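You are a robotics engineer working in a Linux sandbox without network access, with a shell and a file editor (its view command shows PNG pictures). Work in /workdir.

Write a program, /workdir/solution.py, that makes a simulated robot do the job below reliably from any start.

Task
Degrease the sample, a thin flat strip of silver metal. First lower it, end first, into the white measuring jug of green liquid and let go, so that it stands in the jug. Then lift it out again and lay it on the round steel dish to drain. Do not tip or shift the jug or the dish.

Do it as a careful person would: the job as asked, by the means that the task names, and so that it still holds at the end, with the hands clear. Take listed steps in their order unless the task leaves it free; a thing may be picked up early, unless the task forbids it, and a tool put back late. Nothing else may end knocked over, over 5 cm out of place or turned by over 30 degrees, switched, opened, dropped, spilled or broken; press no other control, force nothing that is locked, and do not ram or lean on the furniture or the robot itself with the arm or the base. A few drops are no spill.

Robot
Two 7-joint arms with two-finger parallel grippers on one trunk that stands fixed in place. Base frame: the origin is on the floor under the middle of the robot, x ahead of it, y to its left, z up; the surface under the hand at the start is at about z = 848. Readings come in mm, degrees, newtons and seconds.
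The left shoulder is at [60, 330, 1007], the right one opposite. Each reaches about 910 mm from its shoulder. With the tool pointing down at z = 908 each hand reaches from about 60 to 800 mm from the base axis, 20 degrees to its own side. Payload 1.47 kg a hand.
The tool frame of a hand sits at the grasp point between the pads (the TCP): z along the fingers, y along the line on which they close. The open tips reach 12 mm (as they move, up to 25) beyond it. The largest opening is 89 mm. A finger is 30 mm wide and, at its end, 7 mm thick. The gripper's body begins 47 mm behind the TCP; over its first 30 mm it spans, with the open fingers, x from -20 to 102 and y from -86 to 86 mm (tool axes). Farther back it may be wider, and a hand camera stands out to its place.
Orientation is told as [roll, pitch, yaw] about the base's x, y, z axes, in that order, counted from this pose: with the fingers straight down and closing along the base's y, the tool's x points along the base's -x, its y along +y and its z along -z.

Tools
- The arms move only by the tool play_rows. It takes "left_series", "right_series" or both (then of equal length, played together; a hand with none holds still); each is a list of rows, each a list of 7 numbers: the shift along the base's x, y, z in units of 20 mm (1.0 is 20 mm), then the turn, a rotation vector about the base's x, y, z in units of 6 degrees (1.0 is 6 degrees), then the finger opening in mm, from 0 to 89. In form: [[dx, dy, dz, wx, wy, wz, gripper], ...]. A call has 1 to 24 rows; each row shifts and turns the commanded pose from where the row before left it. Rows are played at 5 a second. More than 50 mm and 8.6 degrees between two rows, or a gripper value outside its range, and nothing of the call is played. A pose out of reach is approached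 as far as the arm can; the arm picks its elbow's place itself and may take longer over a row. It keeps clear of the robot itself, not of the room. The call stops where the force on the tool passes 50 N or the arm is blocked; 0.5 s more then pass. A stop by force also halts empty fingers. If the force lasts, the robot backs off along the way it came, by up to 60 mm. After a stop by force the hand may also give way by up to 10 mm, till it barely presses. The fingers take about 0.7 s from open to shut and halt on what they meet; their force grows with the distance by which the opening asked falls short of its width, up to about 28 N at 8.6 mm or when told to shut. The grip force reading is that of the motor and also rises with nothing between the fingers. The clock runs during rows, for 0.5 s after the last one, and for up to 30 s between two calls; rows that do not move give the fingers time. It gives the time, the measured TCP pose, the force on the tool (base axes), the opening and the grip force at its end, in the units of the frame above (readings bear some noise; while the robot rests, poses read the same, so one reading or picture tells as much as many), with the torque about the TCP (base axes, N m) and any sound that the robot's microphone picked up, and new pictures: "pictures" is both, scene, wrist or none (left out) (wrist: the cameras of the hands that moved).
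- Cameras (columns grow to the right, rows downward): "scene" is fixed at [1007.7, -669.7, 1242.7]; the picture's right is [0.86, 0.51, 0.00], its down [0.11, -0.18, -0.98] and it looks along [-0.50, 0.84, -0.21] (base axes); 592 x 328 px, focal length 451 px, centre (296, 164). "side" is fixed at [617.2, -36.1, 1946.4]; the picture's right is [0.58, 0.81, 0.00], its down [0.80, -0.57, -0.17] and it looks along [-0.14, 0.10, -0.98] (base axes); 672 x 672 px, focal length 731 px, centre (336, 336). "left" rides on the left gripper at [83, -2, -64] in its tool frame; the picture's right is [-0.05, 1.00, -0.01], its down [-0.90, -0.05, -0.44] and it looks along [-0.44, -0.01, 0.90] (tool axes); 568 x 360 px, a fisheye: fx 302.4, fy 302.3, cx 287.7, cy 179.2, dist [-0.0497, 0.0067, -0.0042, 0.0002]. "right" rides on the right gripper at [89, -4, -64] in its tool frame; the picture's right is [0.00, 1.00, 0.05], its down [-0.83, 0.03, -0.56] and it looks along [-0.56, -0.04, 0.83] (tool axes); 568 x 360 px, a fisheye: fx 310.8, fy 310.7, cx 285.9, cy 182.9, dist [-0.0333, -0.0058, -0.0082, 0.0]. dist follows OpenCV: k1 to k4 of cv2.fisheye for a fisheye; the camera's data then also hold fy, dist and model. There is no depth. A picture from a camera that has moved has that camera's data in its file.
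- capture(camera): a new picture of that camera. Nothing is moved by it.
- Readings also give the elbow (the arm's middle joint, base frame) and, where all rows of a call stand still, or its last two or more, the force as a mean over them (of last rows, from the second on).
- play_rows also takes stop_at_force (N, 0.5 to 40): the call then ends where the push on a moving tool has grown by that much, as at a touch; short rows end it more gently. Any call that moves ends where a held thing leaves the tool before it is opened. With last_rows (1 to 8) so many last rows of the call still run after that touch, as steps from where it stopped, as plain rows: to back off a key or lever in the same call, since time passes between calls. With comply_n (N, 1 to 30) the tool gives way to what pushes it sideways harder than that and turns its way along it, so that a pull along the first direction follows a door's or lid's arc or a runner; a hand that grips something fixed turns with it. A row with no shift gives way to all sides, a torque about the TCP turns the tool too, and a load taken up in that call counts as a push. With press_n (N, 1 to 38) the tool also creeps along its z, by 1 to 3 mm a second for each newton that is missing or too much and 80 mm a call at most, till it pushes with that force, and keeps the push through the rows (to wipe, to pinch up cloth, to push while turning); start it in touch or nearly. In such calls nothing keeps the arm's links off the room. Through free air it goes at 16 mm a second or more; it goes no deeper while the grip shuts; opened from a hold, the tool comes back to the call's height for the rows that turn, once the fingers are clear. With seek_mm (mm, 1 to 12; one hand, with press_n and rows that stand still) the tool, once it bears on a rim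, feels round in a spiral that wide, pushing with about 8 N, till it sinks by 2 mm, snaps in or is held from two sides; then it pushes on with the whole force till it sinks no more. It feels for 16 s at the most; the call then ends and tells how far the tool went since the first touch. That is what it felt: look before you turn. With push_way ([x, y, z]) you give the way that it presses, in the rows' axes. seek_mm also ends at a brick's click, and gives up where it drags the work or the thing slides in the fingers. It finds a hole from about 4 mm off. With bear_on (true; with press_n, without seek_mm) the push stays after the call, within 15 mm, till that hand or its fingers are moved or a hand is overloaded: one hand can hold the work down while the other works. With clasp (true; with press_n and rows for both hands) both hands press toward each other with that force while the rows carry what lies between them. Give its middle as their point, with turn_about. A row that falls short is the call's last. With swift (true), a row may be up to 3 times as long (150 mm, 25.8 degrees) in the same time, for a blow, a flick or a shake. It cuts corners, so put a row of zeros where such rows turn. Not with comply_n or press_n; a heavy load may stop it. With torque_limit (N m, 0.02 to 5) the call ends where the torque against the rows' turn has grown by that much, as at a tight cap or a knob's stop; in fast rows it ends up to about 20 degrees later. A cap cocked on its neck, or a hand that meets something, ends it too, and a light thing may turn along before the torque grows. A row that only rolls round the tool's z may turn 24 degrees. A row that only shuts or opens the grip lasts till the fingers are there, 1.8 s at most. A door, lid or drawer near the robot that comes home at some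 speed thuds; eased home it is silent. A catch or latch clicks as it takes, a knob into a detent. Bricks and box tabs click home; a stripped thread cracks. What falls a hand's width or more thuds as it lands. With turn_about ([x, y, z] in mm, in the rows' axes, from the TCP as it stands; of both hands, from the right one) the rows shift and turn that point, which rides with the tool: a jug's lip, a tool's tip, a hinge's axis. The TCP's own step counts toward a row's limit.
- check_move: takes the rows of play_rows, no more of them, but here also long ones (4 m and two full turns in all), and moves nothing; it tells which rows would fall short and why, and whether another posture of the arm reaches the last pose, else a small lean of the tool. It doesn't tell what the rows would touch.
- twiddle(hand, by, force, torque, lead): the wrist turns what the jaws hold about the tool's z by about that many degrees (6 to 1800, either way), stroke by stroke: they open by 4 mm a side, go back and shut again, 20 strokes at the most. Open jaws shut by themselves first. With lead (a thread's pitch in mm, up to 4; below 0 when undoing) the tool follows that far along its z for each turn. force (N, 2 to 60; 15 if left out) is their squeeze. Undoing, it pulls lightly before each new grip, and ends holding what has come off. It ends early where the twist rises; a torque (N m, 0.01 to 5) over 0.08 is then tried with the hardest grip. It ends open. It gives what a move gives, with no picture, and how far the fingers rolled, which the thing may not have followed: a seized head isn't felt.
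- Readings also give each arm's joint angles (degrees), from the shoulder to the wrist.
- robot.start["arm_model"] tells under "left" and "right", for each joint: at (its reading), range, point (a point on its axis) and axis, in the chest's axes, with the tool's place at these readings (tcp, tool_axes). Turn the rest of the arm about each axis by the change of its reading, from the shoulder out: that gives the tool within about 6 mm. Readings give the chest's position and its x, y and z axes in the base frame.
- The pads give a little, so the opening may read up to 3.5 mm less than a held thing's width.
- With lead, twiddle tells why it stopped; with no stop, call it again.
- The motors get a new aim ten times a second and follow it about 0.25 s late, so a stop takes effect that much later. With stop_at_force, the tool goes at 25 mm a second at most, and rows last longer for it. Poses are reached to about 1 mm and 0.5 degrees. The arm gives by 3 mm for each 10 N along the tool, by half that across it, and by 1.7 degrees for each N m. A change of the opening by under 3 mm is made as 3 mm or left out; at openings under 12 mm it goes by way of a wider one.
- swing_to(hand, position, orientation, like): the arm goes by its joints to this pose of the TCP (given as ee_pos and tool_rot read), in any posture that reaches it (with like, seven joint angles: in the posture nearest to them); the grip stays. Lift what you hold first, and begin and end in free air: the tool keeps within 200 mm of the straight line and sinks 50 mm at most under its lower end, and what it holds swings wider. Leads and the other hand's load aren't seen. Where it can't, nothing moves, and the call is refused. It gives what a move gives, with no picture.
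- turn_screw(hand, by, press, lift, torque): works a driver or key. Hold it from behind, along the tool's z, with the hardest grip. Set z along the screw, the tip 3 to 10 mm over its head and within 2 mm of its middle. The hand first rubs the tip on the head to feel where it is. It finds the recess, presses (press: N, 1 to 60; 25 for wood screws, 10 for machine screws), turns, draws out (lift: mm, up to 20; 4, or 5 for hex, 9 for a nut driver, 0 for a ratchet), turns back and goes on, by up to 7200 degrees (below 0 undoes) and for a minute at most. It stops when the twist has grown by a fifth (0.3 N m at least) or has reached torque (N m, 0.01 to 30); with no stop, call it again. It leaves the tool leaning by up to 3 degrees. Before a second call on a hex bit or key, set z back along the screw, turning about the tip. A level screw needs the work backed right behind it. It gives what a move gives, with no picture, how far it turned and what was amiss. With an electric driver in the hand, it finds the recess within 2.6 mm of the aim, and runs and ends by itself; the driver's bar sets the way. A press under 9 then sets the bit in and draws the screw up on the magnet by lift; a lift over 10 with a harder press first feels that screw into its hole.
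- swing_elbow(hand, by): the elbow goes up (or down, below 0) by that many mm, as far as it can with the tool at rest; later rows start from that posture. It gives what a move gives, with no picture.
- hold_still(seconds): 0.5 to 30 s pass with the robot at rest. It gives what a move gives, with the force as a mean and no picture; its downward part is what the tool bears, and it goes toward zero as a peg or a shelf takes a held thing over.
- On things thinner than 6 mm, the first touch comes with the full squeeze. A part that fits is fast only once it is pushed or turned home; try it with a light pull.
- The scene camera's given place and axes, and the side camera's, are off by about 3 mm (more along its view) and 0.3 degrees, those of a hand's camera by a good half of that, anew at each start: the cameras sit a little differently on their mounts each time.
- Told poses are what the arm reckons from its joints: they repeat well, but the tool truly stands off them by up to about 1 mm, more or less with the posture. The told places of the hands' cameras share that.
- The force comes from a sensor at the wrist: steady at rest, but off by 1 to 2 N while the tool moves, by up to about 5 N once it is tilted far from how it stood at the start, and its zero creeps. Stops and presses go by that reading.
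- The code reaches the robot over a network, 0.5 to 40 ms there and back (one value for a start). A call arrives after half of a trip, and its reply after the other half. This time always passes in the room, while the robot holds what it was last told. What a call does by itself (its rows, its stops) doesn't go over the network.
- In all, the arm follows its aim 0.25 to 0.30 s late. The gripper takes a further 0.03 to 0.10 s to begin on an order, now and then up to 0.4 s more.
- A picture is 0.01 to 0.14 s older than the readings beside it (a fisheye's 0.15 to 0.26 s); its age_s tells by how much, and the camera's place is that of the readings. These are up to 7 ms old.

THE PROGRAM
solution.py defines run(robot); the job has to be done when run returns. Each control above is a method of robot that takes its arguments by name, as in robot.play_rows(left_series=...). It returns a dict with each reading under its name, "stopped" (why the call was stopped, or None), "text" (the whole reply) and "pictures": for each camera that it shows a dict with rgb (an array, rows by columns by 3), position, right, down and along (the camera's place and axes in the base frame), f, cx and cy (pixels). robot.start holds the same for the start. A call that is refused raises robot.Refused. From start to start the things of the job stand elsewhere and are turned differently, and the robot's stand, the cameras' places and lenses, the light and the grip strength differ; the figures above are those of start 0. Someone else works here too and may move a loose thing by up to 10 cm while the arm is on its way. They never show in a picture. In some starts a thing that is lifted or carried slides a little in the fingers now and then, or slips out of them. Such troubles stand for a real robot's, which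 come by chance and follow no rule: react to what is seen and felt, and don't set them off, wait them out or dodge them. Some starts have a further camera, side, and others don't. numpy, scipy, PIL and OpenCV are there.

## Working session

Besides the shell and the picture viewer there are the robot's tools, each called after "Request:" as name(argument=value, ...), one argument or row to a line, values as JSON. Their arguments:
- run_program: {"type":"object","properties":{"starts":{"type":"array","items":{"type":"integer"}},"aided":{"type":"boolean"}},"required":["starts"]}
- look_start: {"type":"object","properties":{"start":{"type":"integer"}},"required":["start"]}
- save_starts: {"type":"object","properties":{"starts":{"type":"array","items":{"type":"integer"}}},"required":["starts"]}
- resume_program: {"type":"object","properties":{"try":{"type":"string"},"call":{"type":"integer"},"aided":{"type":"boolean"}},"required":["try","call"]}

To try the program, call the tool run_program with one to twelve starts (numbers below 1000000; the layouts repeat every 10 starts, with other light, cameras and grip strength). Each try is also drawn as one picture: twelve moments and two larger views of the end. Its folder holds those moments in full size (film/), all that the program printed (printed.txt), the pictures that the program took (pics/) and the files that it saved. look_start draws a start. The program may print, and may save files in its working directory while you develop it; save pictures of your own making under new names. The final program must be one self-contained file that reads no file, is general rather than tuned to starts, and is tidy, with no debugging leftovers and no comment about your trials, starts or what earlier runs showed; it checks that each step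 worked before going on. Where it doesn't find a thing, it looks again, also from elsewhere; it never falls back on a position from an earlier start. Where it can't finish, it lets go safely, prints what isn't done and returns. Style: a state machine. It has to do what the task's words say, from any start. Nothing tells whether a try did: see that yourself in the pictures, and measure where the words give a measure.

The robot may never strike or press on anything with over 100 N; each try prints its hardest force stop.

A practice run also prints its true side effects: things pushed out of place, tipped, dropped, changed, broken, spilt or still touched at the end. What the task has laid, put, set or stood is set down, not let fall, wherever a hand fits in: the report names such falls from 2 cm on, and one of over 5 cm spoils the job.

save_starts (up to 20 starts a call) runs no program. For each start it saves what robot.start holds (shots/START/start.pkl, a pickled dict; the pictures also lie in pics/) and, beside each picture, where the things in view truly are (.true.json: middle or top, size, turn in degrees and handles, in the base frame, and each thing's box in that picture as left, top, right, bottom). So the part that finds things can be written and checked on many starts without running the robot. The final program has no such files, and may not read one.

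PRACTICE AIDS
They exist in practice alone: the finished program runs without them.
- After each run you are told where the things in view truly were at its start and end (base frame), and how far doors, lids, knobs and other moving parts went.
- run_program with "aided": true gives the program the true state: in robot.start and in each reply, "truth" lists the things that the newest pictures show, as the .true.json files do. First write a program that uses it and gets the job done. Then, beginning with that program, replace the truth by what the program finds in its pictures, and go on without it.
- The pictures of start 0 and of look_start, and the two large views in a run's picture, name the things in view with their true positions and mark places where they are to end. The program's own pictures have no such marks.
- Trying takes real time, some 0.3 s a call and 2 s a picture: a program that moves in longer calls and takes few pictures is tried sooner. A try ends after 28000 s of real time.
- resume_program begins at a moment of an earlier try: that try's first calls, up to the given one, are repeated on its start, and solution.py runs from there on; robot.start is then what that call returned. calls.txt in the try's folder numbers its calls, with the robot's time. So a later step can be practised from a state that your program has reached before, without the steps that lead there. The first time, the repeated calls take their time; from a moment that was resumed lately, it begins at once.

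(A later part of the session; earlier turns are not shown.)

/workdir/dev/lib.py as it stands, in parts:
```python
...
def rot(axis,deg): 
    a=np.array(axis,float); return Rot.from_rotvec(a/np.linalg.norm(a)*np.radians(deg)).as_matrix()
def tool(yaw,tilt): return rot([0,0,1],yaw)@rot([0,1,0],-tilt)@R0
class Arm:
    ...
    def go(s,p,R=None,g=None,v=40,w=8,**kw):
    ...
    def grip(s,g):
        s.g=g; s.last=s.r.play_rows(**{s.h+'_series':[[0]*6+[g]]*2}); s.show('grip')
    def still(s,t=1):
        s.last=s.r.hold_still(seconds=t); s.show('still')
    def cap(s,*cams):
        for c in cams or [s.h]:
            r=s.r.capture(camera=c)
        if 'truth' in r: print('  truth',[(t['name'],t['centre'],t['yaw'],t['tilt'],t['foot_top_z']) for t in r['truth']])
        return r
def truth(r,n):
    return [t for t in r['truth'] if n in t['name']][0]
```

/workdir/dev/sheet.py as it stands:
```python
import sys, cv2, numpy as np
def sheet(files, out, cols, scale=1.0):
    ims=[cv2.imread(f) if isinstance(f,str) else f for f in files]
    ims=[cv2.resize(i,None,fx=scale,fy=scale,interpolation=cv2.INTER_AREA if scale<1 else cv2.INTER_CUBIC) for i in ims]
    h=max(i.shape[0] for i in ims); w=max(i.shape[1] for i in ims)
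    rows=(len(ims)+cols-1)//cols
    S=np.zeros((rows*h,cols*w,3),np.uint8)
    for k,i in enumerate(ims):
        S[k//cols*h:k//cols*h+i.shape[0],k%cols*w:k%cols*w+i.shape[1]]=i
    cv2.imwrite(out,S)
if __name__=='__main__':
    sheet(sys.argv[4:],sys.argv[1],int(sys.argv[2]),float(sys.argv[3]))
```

View /workdir/runs/002_start0/film.png

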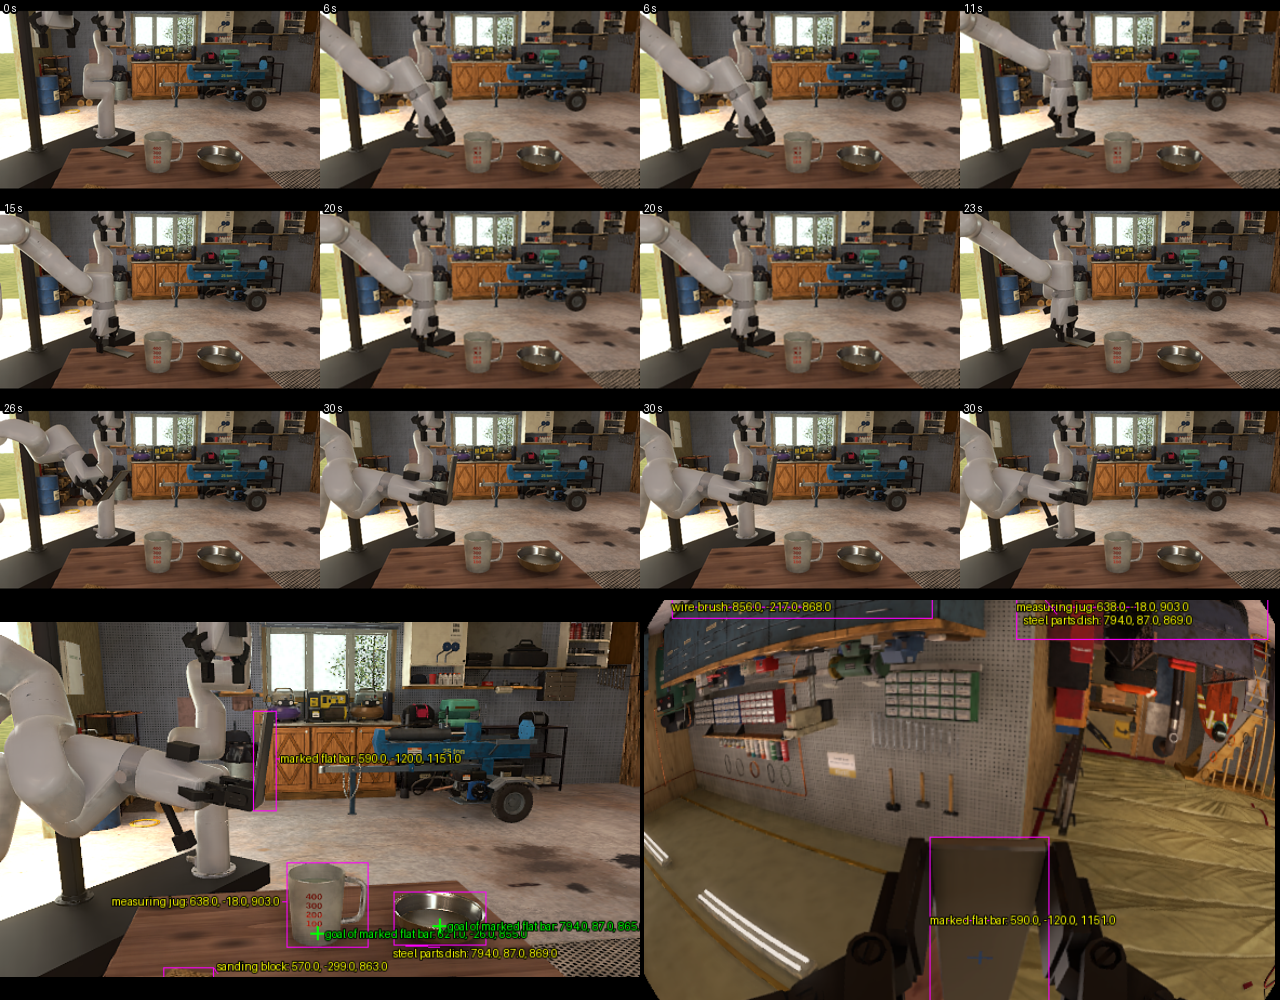

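View /workdir/dev/a.png

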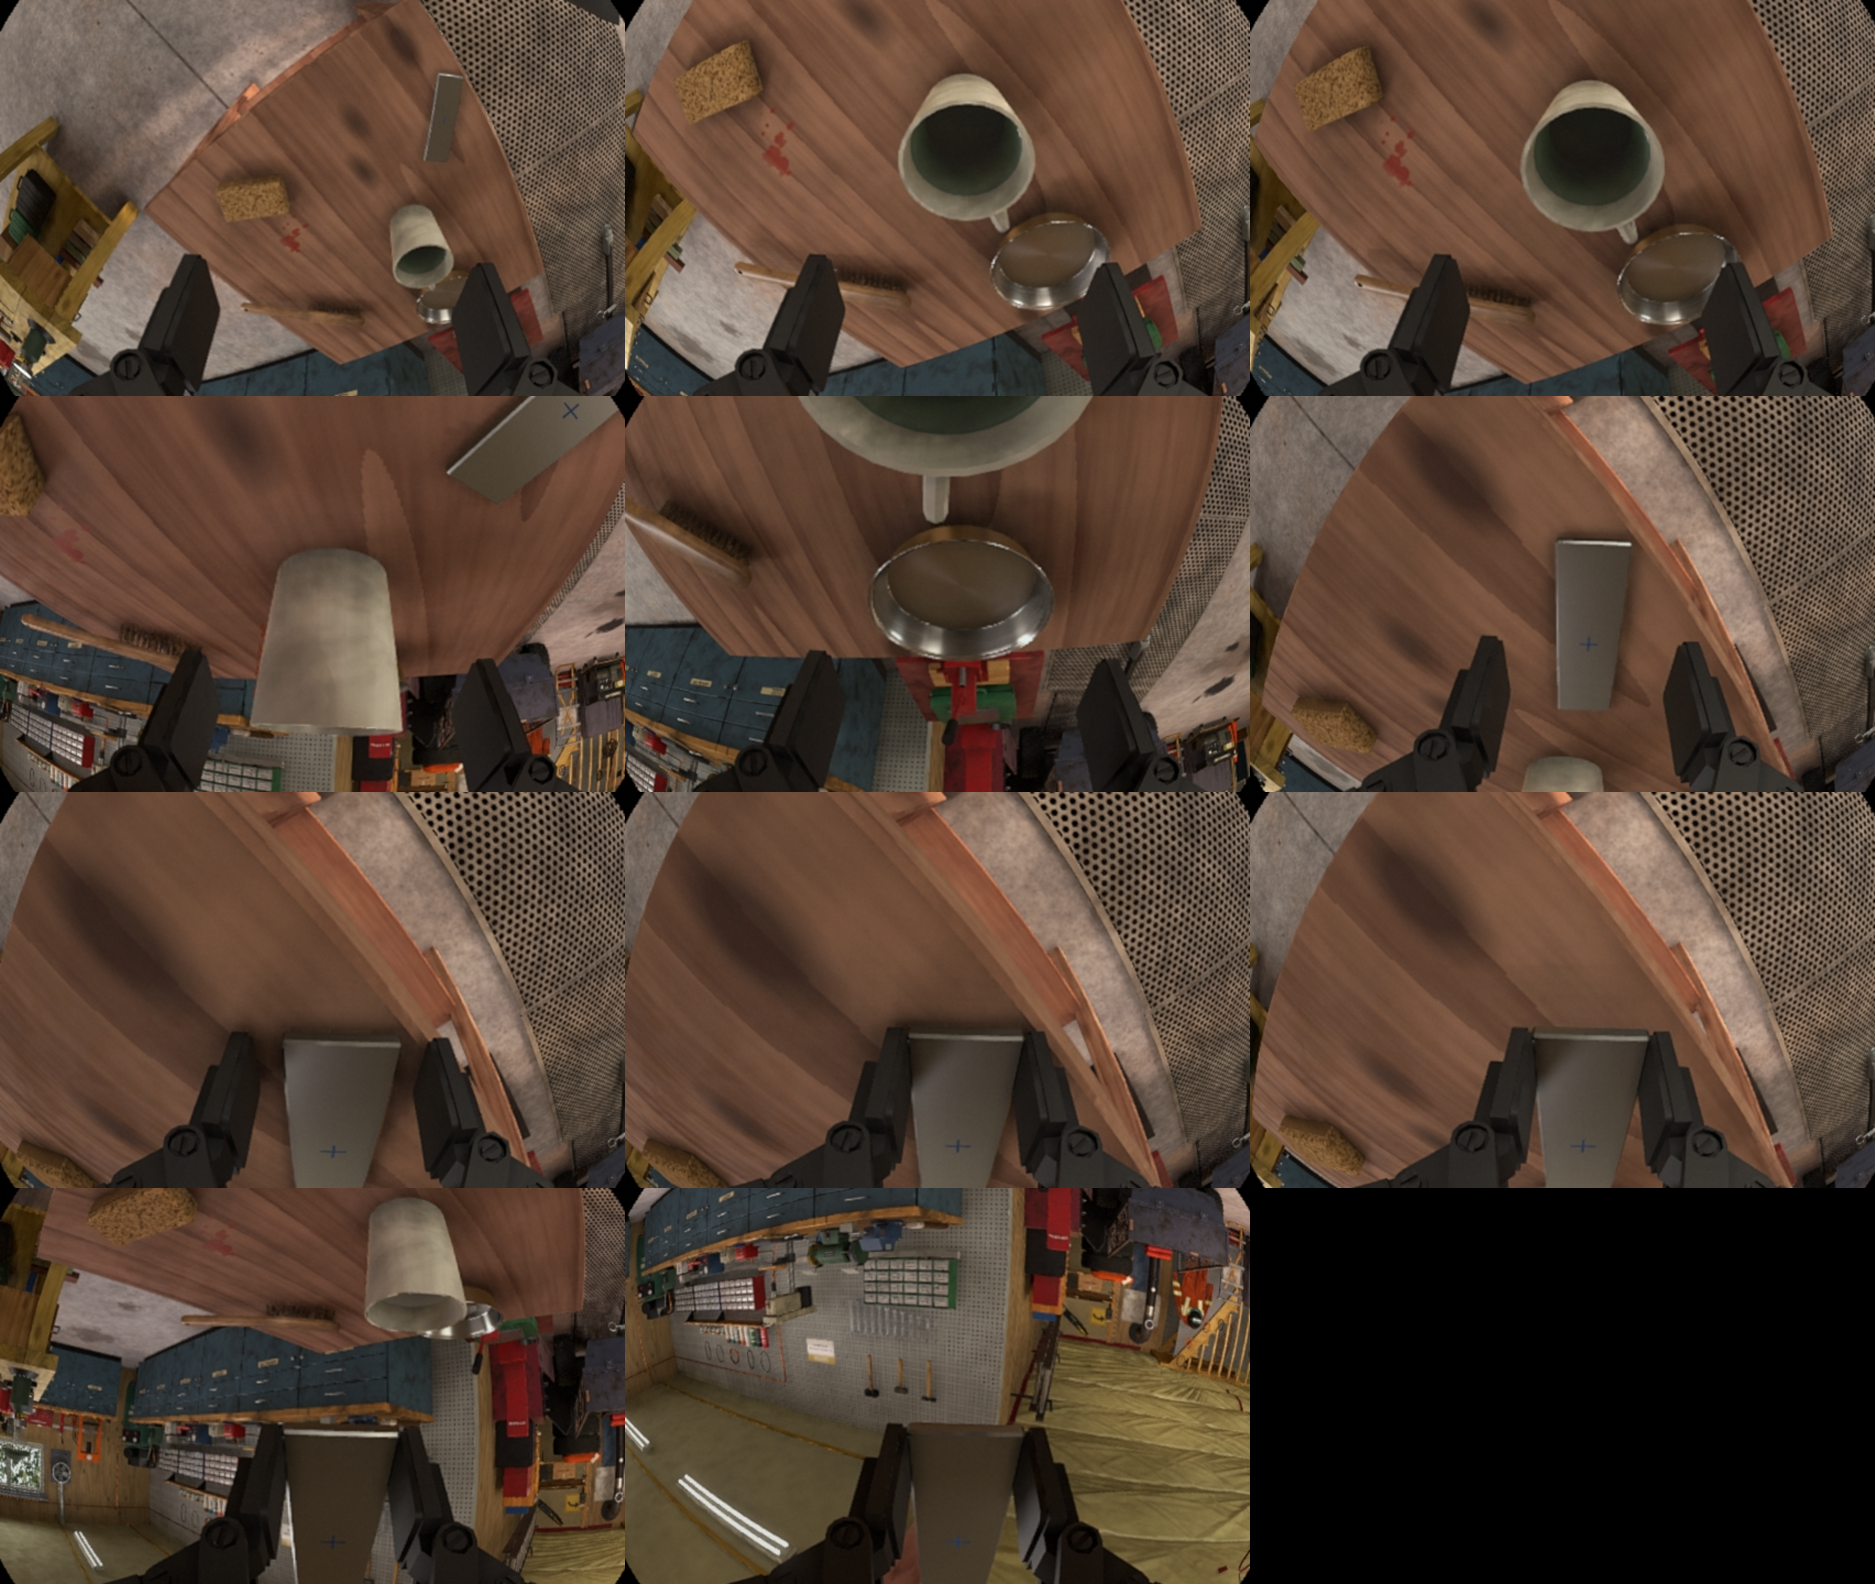

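```bash
cd /workdir; sed -n 2,3p runs/002_start0/printed.txt | cut -c1-1500; head -5 runs/002_start0/calls.txt | cut -c1-200
cat > dev/e2.py <<'E'
def frame(z,x):
    z=np.array(z,float);z/=np.linalg.norm(z); x=np.array(x,float); x-=z*(x@z); x/=np.linalg.norm(x); return np.c_[x,np.cross(z,x),z]
def top(yaw,tilt): return tool(yaw,tilt)@rot([0,0,1],180)
def run(robot):
    a=Arm(robot,'right'); l=Arm(robot,'left')
    l.go([400,200,1150],tool(-90,0))
    l.go([400,130,1150],tool(-90,62))
    a.go([400,-130,1000],tool(0,0)); l.cap()
    a.grip(40); l.cap()
    a.go([400,-130,1000],tool(-90,0)); l.cap()
    a.grip(60); l.cap()
    a.grip(89); l.cap()
    l.go([300,350,1250],tool(0,0))
    for g in (89,70,60,50,40,20,0):
        a.go([450,-130,885],tool(-90,0),g=g); a.grip(g)
        a.go([450,-130,850],v=1.5,stop_at_force=3); a.still(0.5)
    a.go([450,-130,1050],tool(0,0))
    a.go([621,-26,1050],tool(0,0))
    a.go([621,-26+46,995],tool(0,0))
    a.go([621,-26+46,960],v=1.5,stop_at_force=3); a.still(.5)
    a.go([621,-26+46,1050]);  a.go([350,-250,1200])
    l.go([600,150,1100],tool(-20,20),g=0)
    l.go([785,90,950],tool(-20,20))
    l.go([785,90,900])
    l.go([785,90,860],v=1.5,stop_at_force=3); l.still(.5); l.cap('left','scene')
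    l.go([700,90,1100],g=89)
    l.go([650,90,1100],tool(-20,20)@rot([0,0,1],90))
    l.go([650,90,1100],top(-20,30))
    l.go([750,100,1000],top(-20,28));l.cap()
    l.go([700,200,950],top(-45,60));l.cap()
    l.go([580,0,1100],top(-30,28));l.cap()
    l.go([520,100,1000],top(-50,70));l.cap()
E
cat dev/lib.py dev/e2.py > solution.py
```

```text
{'stopped': None, 'text': 'right hand would fall short: row 1, 2 (row 1: the arm is stretched; short by 176.0 mm and 0.0 degrees; no clear posture reaches the last pose from here)', 'right hand would fall short': 'row 1, 2 (row 1: the arm is stretched; short by 176.0 mm and 0.0 degrees; no clear posture reaches the last pose from here)', 'truth': [{'name': 'marked flat bar', 'centre': [425.0, -7.0, 851.0], 'size': [140.0, 40.0, 6.0], 'yaw': -1.0, 'tilt': 0, 'foot_top_z': [848.0, 854.0]}, {'name': 'measuring jug', 'centre': [638.0, -18.0, 903.0], 'size': [132.0, 96.0, 110.0], 'yaw': 27.0, 'tilt': 0, 'foot_top_z': [848.0, 958.0]}, {'name': 'steel parts dish', 'centre': [794.0, 87.0, 869.0], 'size': [150.0, 146.0, 42.0], 'yaw': 111.0, 'tilt': 0, 'foot_top_z': [848.0, 890.0]}], 'pictures': {}}
{'stopped': None, 'text': 'right hand would fall short: row 2 (row 2: joint 2, 7 at its end (1 is at the shoulder); short by 1.0 mm and 34.0 degrees; another posture of the arm reaches the last pose)', 'right hand would fall short': 'row 2 (row 2: joint 2, 7 at its end (1 is at the shoulder); short by 1.0 mm and 34.0 degrees; another posture of the arm reaches the last pose)', 'truth': [{'name': 'marked flat bar', 'centre': [425.0, -7.0, 851.0], 'size': [140.0, 40.0, 6.0], 'yaw': -1.0, 'tilt': 0, 'foot_top_z': [848.0, 854.0]}, {'name': 'measuring jug', 'centre': [638.0, -18.0, 903.0], 'size': [132.0, 96.0, 110.0], 'yaw': 27.0, 'tilt': 0, 'foot_top_z':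 [848.0, 958.0]}, {'name': 'steel parts dish', 'centre': [794.0, 87.0, 869.0], 'size': [150.0, 146.0, 42.0], 'yaw': 111.0, 'tilt': 0, 'foot_top_z': [848.0, 890.0]}], 'pictures': {}}
1 0.1 s check_move
2 0.1 s check_move
3 2.6 s play_rows
4 2.6 s capture
5 3.8 s play_rows
```

Request:
run_program(
  starts=[0],
  aided=true,
)

```text
start 0: the program ran to its end; ended at 92 s after 66 calls; force stops 0; side effects: none; picture: runs/003_start0/film.png
truly, at the start (base frame, mm): marked flat bar middle [425.0, -7.0, 851.0], turned -1.0 degrees; measuring jug middle [638.0, -18.0, 903.0], turned 27.0 degrees; steel parts dish middle [794.0, 87.0, 869.0], turned 111.0 degrees
truly, at the end (base frame, mm): marked flat bar middle [425.0, -7.0, 851.0], turned -1.0 degrees; measuring jug middle [638.0, -18.0, 903.0], turned 27.0 degrees; steel parts dish middle [794.0, 87.0, 869.0], turned 111.0 degrees; wire brush middle [856.0, -217.0, 868.0], turned 81.0 degrees; sanding block middle [570.0, -299.0, 863.0], turned -78.0 degrees
go t 86.8 [700.3, 90.0, 1100.3] [0.0, -20.4, -19.8] F [0.2, 0.0, 0.5] T [0.01, 0.04, -0.01] g 89.0 0.1 [168.4, -76.3, -54.8, 60.9, -106.0, 109.4, -153.2] None
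go t 88.2 [686.0, 91.0, 1099.7] [9.1, -18.1, -47.0] F [-0.1, -0.2, 0.2] T [0.04, 0.01, 0.0] g 89.0 0.0 [161.2, -68.9, -67.3, 65.7, -89.7, 101.4, -175.4] None
go t 88.9 [685.9, 90.5, 1099.7] [9.0, -18.2, -47.0] F [0.1, -0.4, -0.1] T [0.06, 0.02, 0.0] g 89.0 0.1 [161.2, -68.9, -67.2, 65.7, -89.7, 101.3, -175.3] None
go t 89.7 [685.9, 90.5, 1099.7] [9.0, -18.2, -47.0] F [0.3, -0.5, -0.4] T [0.06, 0.03, 0.0] g 89.0 0.0 [161.2, -68.9, -67.2, 65.7, -89.7, 101.3, -175.3] None
  truth [('marked flat bar', [425.0, -7.0, 851.0], -1.0, 0, [848.0, 854.0]), ('measuring jug', [638.0, -18.0, 903.0], 27.0, 0, [848.0, 958.0]), ('steel parts dish', [794.0, 87.0, 869.0], 111.0, 0, [848.0, 890.0]), ('wire brush', [856.0, -217.0, 868.0], 81.0, 0, [848.0, 888.0]), ('sanding block', [570.0, -299.0, 863.0], -78.0, 0, [848.0, 878.0])]
go t 90.5 [685.9, 90.5, 1099.7] [9.0, -18.2, -47.0] F [0.2, -0.4, -0.3] T [0.06, 0.01, 0.0] g 89.0 0.0 [161.2, -68.9, -67.2, 65.7, -89.7, 101.3, -175.3] None
  truth [('marked flat bar', [425.0, -7.0, 851.0], -1.0, 0, [848.0, 854.0]), ('measuring jug', [638.0, -18.0, 903.0], 27.0, 0, [848.0, 958.0]), ('steel parts dish', [794.0, 87.0, 869.0], 111.0, 0, [848.0, 890.0]), ('wire brush', [856.0, -217.0, 868.0], 81.0, 0, [848.0, 888.0]), ('sanding block', [570.0, -299.0, 863.0], -78.0, 0, [848.0, 878.0])]
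go t 91.3 [685.9, 90.5, 1099.7] [9.0, -18.2, -47.0] F [0.1, -0.3, -0.2] T [0.03, 0.01, 0.0] g 89.0 0.0 [161.2, -68.9, -67.2, 65.7, -89.7, 101.3, -175.3] None
  truth [('marked flat bar', [425.0, -7.0, 851.0], -1.0, 0, [848.0, 854.0]), ('measuring jug', [638.0, -18.0, 903.0], 27.0, 0, [848.0, 958.0]), ('steel parts dish', [794.0, 87.0, 869.0], 111.0, 0, [848.0, 890.0]), ('wire brush', [856.0, -217.0, 868.0], 81.0, 0, [848.0, 888.0]), ('sanding block', [570.0, -299.0, 863.0], -78.0, 0, [848.0, 878.0])]
go t 92.3 [685.5, 91.0, 1098.9] [9.5, -18.3, -47.1] F [0.4, 0.2, 0.1] T [-0.02, 0.04, -0.02] g 89.0 0.1 [160.6, -69.0, -67.2, 66.8, -89.9, 101.1, -175.0] None
  truth [('marked flat bar', [425.0, -7.0, 851.0], -1.0, 0, [848.0, 854.0]), ('measuring jug', [638.0, -18.0, 903.0], 27.0, 0, [848.0, 958.0]), ('steel parts dish', [794.0, 87.0, 869.0], 111.0, 0, [848.0, 890.0]), ('wire brush', [856.0, -217.0, 868.0], 81.0, 0, [848.0, 888.0]), ('sanding block', [570.0, -299.0, 863.0], -78.0, 0, [848.0, 878.0])]
```

```bash
cd /workdir; grep -E "^still" runs/003_start0/printed.txt | cut -c1-130; head -3 runs/003_start0/printed.txt | cut -c1-200; python3 dev/sheet.py dev/a.png 3 1.1 $(ls runs/003_start0/pics/*_left.png | sed -n 2,7p)
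```

```text
still t 25.3 [450.7, -129.8, 860.4] [0.0, -0.1, -90.1] F [0.3, -0.3, -0.1] T [0.02, 0.04, 0.0] g 89.0 0.1 [50.6, 3.3, -23.5, 132.4
still t 32.2 [450.1, -129.9, 866.7] [0.0, -0.1, -90.1] F [-0.3, -0.5, 0.0] T [0.07, -0.04, 0.0] g 70.1 0.1 [50.2, 2.4, -23.0, 132.
still t 38.9 [449.8, -130.2, 869.2] [0.0, -0.1, -90.1] F [0.0, -0.5, 0.0] T [0.05, 0.02, 0.0] g 60.2 0.1 [49.8, 2.0, -22.7, 132.1,
still t 45.1 [450.3, -130.1, 871.3] [-0.1, 0.4, -89.6] F [-0.4, -0.3, -0.3] T [0.05, -0.04, 0.0] g 49.9 0.0 [49.2, 1.7, -22.3, 132
still t 50.6 [449.2, -129.5, 872.3] [0.2, 0.0, -90.1] F [0.3, -0.5, 0.4] T [0.05, 0.04, 0.0] g 40.0 0.1 [49.1, 1.4, -21.9, 132.2, 
still t 56.0 [450.6, -130.0, 873.6] [-0.2, -0.2, -90.1] F [-0.3, -0.6, 0.5] T [0.08, -0.01, 0.01] g 19.8 0.1 [48.8, 1.8, -21.7, 13
still t 61.4 [450.2, -130.2, 872.7] [0.2, 0.0, -90.1] F [0.0, -0.8, 0.1] T [0.1, 0.0, 0.0] g 0.0 22.9 [48.5, 1.5, -21.4, 132.1, 0.
still t 71.2 [621.0, 20.4, 982.6] [-0.4, 0.0, 0.0] F [0.0, -0.1, 0.2] T [0.02, 0.01, 0.0] g 0.0 22.7 [42.5, 44.4, -20.9, 52.3, 14.
still t 84.8 [784.8, 90.1, 890.3] [0.0, -20.0, -19.8] F [0.1, -0.1, 0.4] T [0.05, 0.02, 0.01] g 0.0 22.9 [169.5, -94.1, -64.2, 57.
go t 3.1 [399.8, 199.0, 1148.5] [-0.2, -0.2, -89.9] F [0.3, -0.6, -0.1] T [0.1, 0.05, 0.0] g 89.0 0.0 [163.4, -87.1, -22.1, 95.6, -69.0, 156.1, -175.0] None
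go t 5.1 [398.9, 150.4, 1150.8] [-0.4, -44.8, -89.5] F [1.6, 0.3, -0.5] T [-0.06, 0.17, -0.17] g 89.0 0.2 [175.2, -115.7, 2.8, 118.4, -80.8, 137.4, -175.2] None
go t 7.1 [399.5, -130.6, 1000.4] [-0.1, 0.1, 0.0] F [-0.1, -0.1, 0.2] T [0.01, -0.02, 0.0] g 89.0 0.0 [68.3, -19.1, -33.6, 127.3, -11.2, 69.3, -139.9] None
```

View /workdir/dev/a.png

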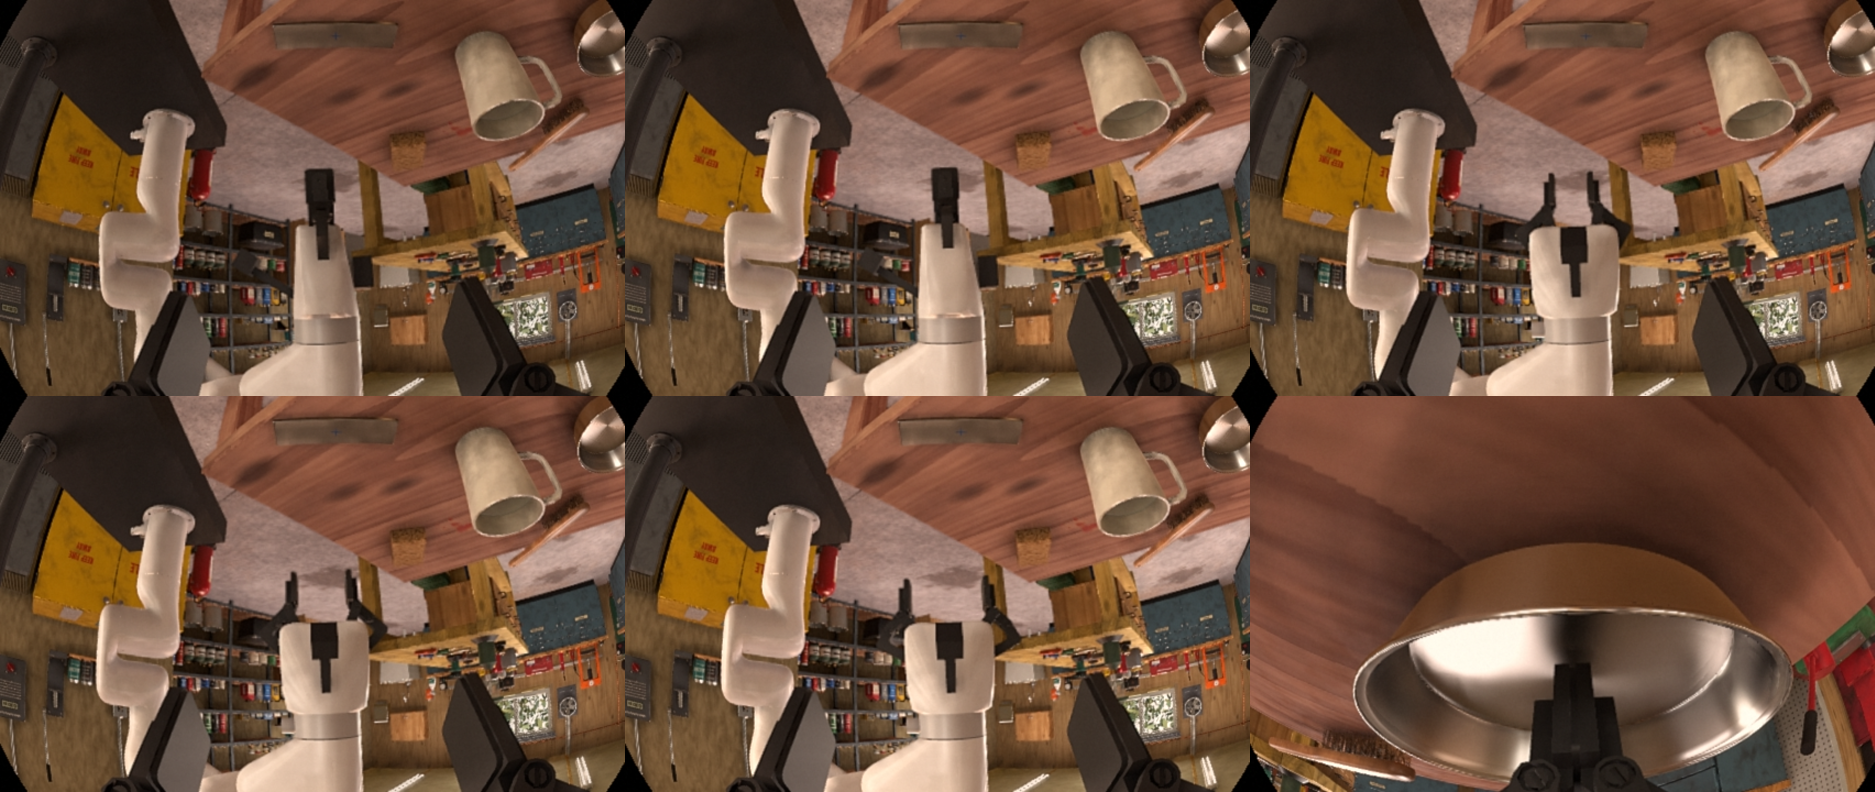

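```bash
cd /workdir; cat > dev/cam.py <<'E'
import json, cv2, numpy as np
def load(f):
    f=f.replace('.png','')
    d=json.load(open(f+'.json')); d={k:(np.array(v) if isinstance(v,list) else v) for k,v in d.items()}
    d['rgb']=cv2.imread(f+'.png')[...,::-1].copy(); return d
def proj(c,P):
    q=(np.asarray(P,float)-c['position'])@np.array([c['right'],c['down'],c['along']]).T
    if c.get('model')=='fisheye':
        r=np.hypot(q[...,0],q[...,1])+1e-9; t=np.arctan2(r,q[...,2]); k=c['dist']
        s=t*(1+k[0]*t**2+k[1]*t**4+k[2]*t**6+k[3]*t**8)/r
    else: s=1/q[...,2]
    return np.stack([c['cx']+c['f']*s*q[...,0],c['cy']+c.get('fy',c['f'])*s*q[...,1]],-1)
def rect(c,o,u,v,ur,vr,s=3,grid=20):
    U,V=np.meshgrid(np.arange(ur[0],ur[1],1/s),np.arange(vr[1],vr[0],-1/s))
    uv=proj(c,np.array(o)+U[...,None]*np.array(u)+V[...,None]*np.array(v)).astype(np.float32)
    im=cv2.remap(c['rgb'],uv[...,0]-.5,uv[...,1]-.5,cv2.INTER_CUBIC)[...,::-1].copy()
    im=(255*(im/255)**0.6).astype(np.uint8)
    for a in range(-400,400,grid):
        x=int((a-ur[0])*s); y=int((vr[1]-a)*s)
        if 0<=x<im.shape[1]: im[::3,x]=(0,255,0); cv2.putText(im,str(a),(x,12),0,.4,(0,255,255))
        if 0<=y<im.shape[0]: im[y,::3]=(0,255,0); cv2.putText(im,str(a),(0,y),0,.4,(0,255,255))
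    return im
E
cd dev; python3 - <<'E'
from cam import *; from sheet import sheet; import glob
f=sorted(glob.glob('../runs/003_start0/pics/*_left.png'))
a=rect(load(f[2]),[399.5,-130.6,1000.4],[1,0,0],[0,0,1],(-120,90),(-40,220),2.4)
b=rect(load(f[4]),[399.5,-130.6,1000.4],[1,0,0],[0,0,1],(-105,105),(-40,220),2.4)
c=load('../runs/002_start0/pics/009_right.png'); d=np.array([621,-26,0])-c['position']; d[2]=0; d/=np.linalg.norm(d)
j=rect(c,[621,-26,848],np.cross(d,[0,0,1]),[0,0,1],(-60,60),(-20,130),4,10)
j2=rect(load(f[2]),[621,-26,848],[np.cos(.47),np.sin(.47),0],[0,0,1],(-60,100),(-30,160),3,10)
sheet([a,b,j,j2],'a.png',4)
# dish circles
c=load(f[6]); 
def circ(c,o,r,z,col,im,s):
    t=np.linspace(0,6.28,90); uv=proj(c,np.c_[o[0]+r*np.cos(t),o[1]+r*np.sin(t),z+0*t])
    for p in uv*s: cv2.circle(im,(int(p[0]),int(p[1])),1,col,-1)
ims=[]
for c in (load(f[6]),load(f[7]),load('../runs/002_start0/pics/004_right.png')):
    s=3; im=cv2.resize(c['rgb'][...,::-1],None,fx=s,fy=s,interpolation=cv2.INTER_CUBIC)
    circ(c,(794,87),74,889,(0,255,0),im,s); circ(c,(794,87),60,862,(0,0,255),im,s)
    circ(c,(621.5,-26),48,958,(0,255,0),im,s); circ(c,(621.5,-26),45,958,(0,0,255),im,s); circ(c,(621.5,-26),41,848,(255,0,0),im,s);circ(c,(621.5,-26),43,925,(255,255,0),im,s)
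    ims.append(im)
sheet([ims[0][350:,250:1550],ims[1][250:950,400:1500],ims[2][150:850,400:1500]],'b.png',2,.75)
E
```

```text
(no output)
```

View /workdir/dev/a.png

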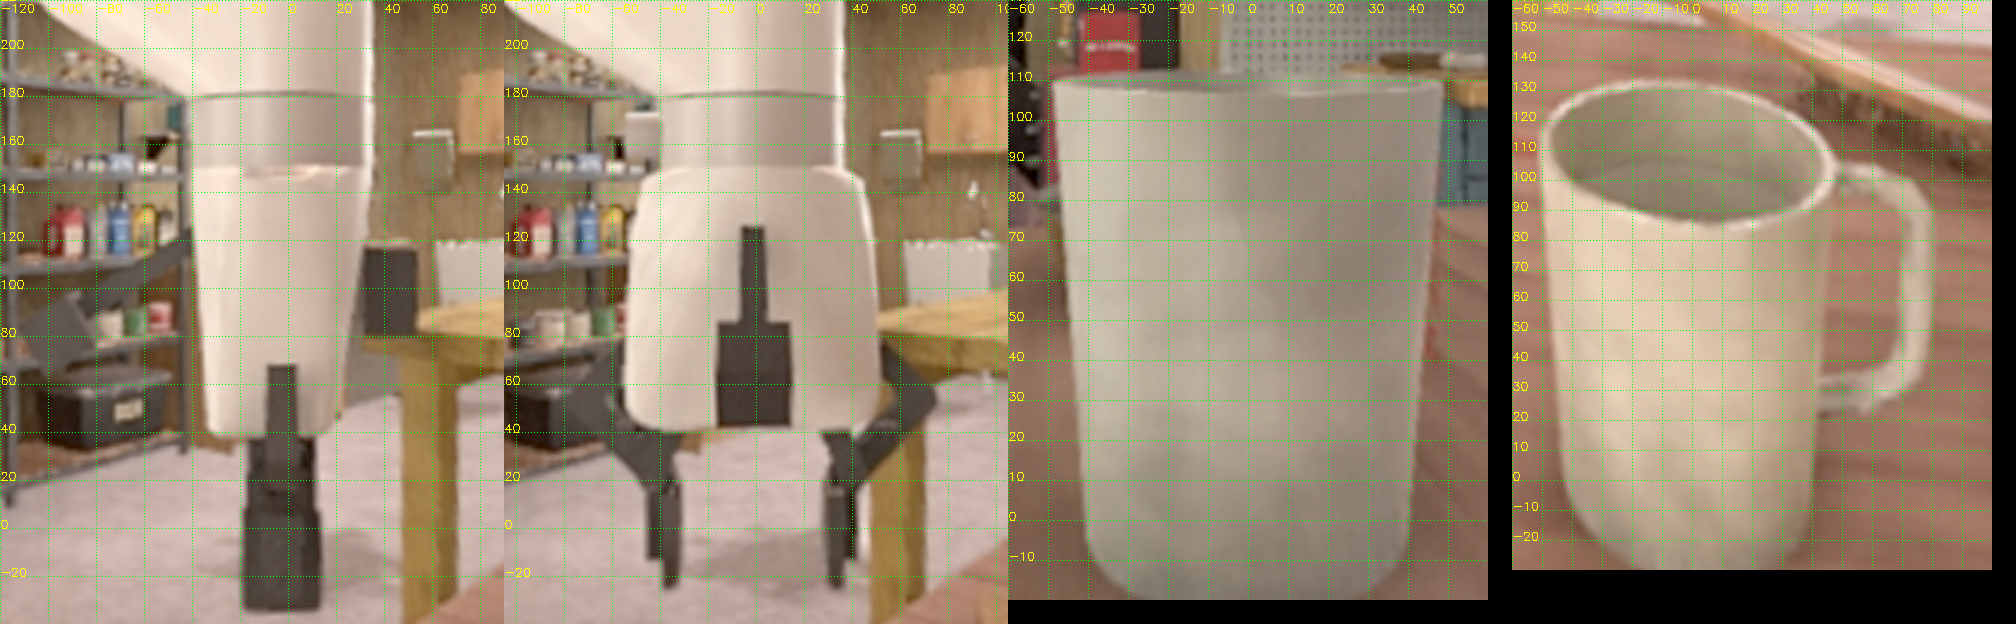

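View /workdir/dev/b.png

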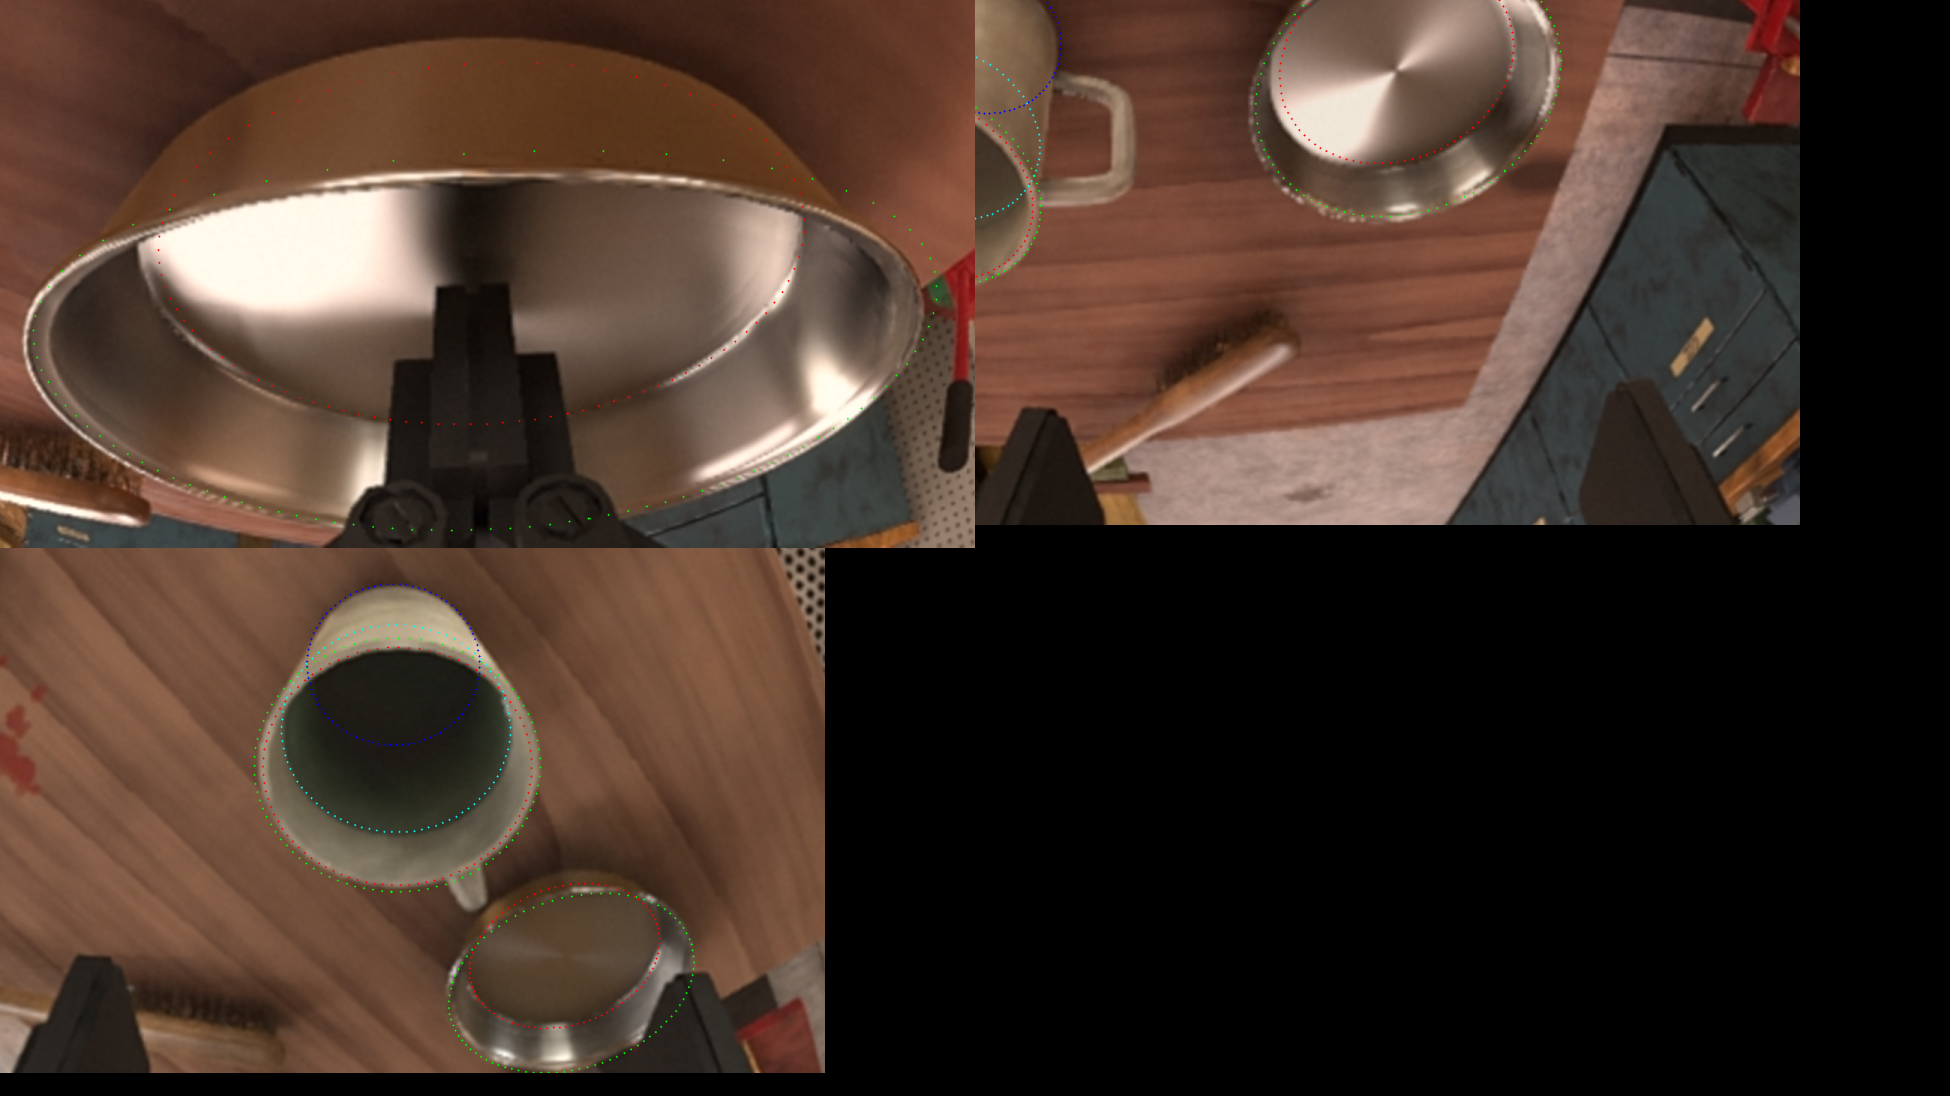

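```bash
cd /workdir; cat > dev/e3.py <<'E'
def top(yaw,tilt): return tool(yaw,tilt)@rot([0,0,1],180)
def U(a): return np.array([np.cos(np.radians(a)),np.sin(np.radians(a)),0])
Z=np.array([0,0,1.])
def run(robot):
    a=Arm(robot,'right'); l=Arm(robot,'left')
    def see(tag):
        r=robot.capture(camera='side' if 'side' in robot.start['pictures'] else 'scene') if tag is None else robot.capture(camera='right')
        if tag:
            try:
                b=truth(r,'bar'); print('##',tag,'t',r['time'],'bar',b['centre'],b['yaw'],b['tilt'],b['foot_top_z'],'in tool',((np.array(b['centre'])-a.p)@a.R).round(1),'g',r['right_grip_width'],r['right_finger_force'],r['right_wrist_force'])
            except IndexError: print('##',tag,'no bar')
        return r
    def things(r):
        b,j,d=[truth(r,n) for n in('bar','jug','dish')]
        jc=np.array(j['centre'])-18*U(j['yaw']); z0=j['foot_top_z'][0]; jc[2]=z0; dc=np.array(d['centre']); dc[2]=z0
        return b,jc,dc,z0
    l.go([300,400,1250])
    a.go([450,-120,1150],tool(-90,0)); a.go([500,-20,1000],top(0,10),g=56)
    b,jc,dc,z0=things(see(None)); print('##',b['centre'],jc,dc)
    yaw=(b['yaw']+90)%180-90; cover=22
    g=np.array(b['centre'])+U(yaw)*(70-cover+15)
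    g[2]=z0+60; a.go(g,top(yaw,0)); see('above')
    b,jc,dc,z0=things(see(None)); print('##',b['centre'],jc,dc)
    yaw=(b['yaw']+90)%180-90
    g=np.array(b['centre'])+U(yaw)*(70-cover+15)
    g[2]=z0+60; a.go(g,top(yaw,0))
    g[2]=z0+32; a.go(g,top(yaw,0))
    g[2]=z0+15; a.go(g,v=1.5,stop_at_force=3); a.go(a.p+2.7*Z); a.grip(0); see('gripped')
    a.go(a.p+30*Z,v=8); see('lifted')
    lam=18; psi=30
    R=top(psi,90-lam); u=U(psi)
    rim=jc+39.5*u+110*Z; s=106/np.cos(np.radians(lam))
    p=rim+R[:,0]*(140-s-cover+15)-R[:,2]*25
    a.go(a.p+[0,-30,160],v=25); a.go(p+130*Z-60*u,R,v=25,w=6); see('turned')
    a.go(p+R[:,0]*125); see('over')
    a.go(p+R[:,0]*10,v=15); see('in')
    a.go(p-R[:,0]*6,v=1.5,stop_at_force=2.5); a.still(.5); see('touch'); robot.capture(camera='scene')
    a.grip(46); a.grip(58); see('open')
    a.go(a.p+R[:,0]*60); a.still(3); see('free')
    a.go(jc+230*Z-30*u,top(psi,35)); see('look'); a.still(5)
    al=35; th=al-lam
    a.go(jc+230*Z+30*u,top(psi+90,0)); R=tool(psi,th); a.go(jc+200*Z+30*u,R); r=see('pre')
    b=truth(r,'bar'); lam=90-b['tilt']; up=u*np.sin(np.radians(lam))+Z*np.cos(np.radians(lam))
    q=np.array(b['centre'])+up*59
    p=q-R@[-8,0,15]
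    a.go(p-R[:,2]*40,R); a.go(p,R,v=5,stop_at_force=3); a.grip(0); see('regrip'); robot.capture(camera='scene')
    a.go(a.p+up*135,v=12); see('out')
    a.go([560,-200,1100],top(psi+90,0),v=25,w=6); a.go([560,-200,1050],top(psi,42),v=25,w=6); see('flat')
    a.go([720,40,1050],v=25); see('flat2'); robot.capture(camera='scene')
    b,jc,dc,z0=things(see(None)); print('##',b['centre'],jc,dc)
E
cat dev/lib.py dev/e3.py > solution.py; sed -i 's/^def run(robot):/def run(robot):\n    try: run1(robot)\n    finally: print(" "*2500)\ndef run1(robot):/' solution.py
```

```text
(no output)
```

Request:
run_program(
  starts=[0],
  aided=true,
)

```text
start 0: the program crashed; ended at 9 s after 6 calls; force stops 0; side effects: none; picture: runs/004_start0/film.png
truly, at the start (base frame, mm): marked flat bar middle [425.0, -7.0, 851.0], turned -1.0 degrees; measuring jug middle [638.0, -18.0, 903.0], turned 27.0 degrees; steel parts dish middle [794.0, 87.0, 869.0], turned 111.0 degrees
truly, at the end (base frame, mm): marked flat bar middle [425.0, -7.0, 851.0], turned -1.0 degrees; measuring jug middle [638.0, -18.0, 903.0], turned 27.0 degrees; steel parts dish middle [794.0, 87.0, 869.0], turned 111.0 degrees; sanding block middle [570.0, -299.0, 863.0], turned -78.0 degrees; wire brush middle [856.0, -217.0, 868.0], turned 81.0 degrees
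                                                                                                                                                                                                                                                                                                                                                                                                                                                                                                                                                                                                                                                                                                                                                                                                                                                                                                                                                                                                                                                                                                                                                                                                                                                                                                                                                                                                                                                                                                                                                                                                                                                                                                                                                             
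Traceback (most recent call last):
  File "solution.py", line 43, in run
    try: run1(robot)
         ~~~~^^^^^^^
  File "solution.py", line 63, in run1
    g[2]=z0+60; a.go(g,top(yaw,0)); see('above')
                                    ~~~^^^^^^^^^
  File "solution.py", line 51, in see
    b=truth(r,'bar'); print('##',tag,'t',r['time'],'bar',b['centre'],b['yaw'],b['tilt'],b['foot_top_z'],'in tool',((np.array(b['centre'])-a.p)@a.R).round(1),'g',r['right_grip_width'],r['right_finger_force'],r['right_wrist_force'])
                                         ~^^^^^^^^
KeyError: 'time'
```

```bash
cd /workdir; d=$(ls -d runs/* | tail -1); cut -c1-200 $d/printed.txt;  python3 dev/sheet.py dev/a.png 4 .8 $(ls $d/pics/*_{right,scene}.png | grep -v 000_)
```

```text
go t 2.0 [299.6, 399.8, 1249.9] [-0.2, 0.0, 0.0] F [-0.1, -0.9, 0.1] T [0.12, -0.01, 0.0] g 89.0 0.0 [51.8, -42.4, -28.3, 94.9, -22.0, 121.9, -162.1] None
go t 5.0 [449.5, -121.3, 1150.9] [-0.1, 0.0, -90.2] F [0.0, -0.2, 0.0] T [0.02, 0.0, 0.0] g 89.0 0.1 [54.0, -5.2, -24.1, 91.9, -2.1, 93.0, -59.8] None
go t 8.0 [500.0, -20.1, 998.9] [0.2, 10.2, -179.8] F [0.0, -0.3, 0.2] T [0.03, 0.01, 0.0] g 56.0 0.0 [53.6, 6.2, -16.8, 106.9, -5.3, 59.2, 39.2] None
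## [425.0, -7.0, 851.0] [621.96188256 -26.171829   848.        ] [794.  87. 848.]
go t 9.2 [489.0, -8.0, 908.3] [-0.2, -0.3, 179.1] F [0.3, -0.3, 0.3] T [0.03, 0.03, 0.01] g 56.0 0.0 [54.7, 16.7, -19.7, 106.7, 7.0, 57.8, 32.9] None
                                                                                                                                                                                                        
Traceback (most recent call last):
  File "solution.py", line 43, in run
    try: run1(robot)
         ~~~~^^^^^^^
  File "solution.py", line 63, in run1
    g[2]=z0+60; a.go(g,top(yaw,0)); see('above')
                                    ~~~^^^^^^^^^
  File "solution.py", line 51, in see
    b=truth(r,'bar'); print('##',tag,'t',r['time'],'bar',b['centre'],b['yaw'],b['tilt'],b['foot_top_z'],'in tool',((np.array(b['centre'])-a.p)@a.R).round(1),'g',r['right_grip_width'],r['right_finger_f
                                         ~^^^^^^^^
KeyError: 'time'
```

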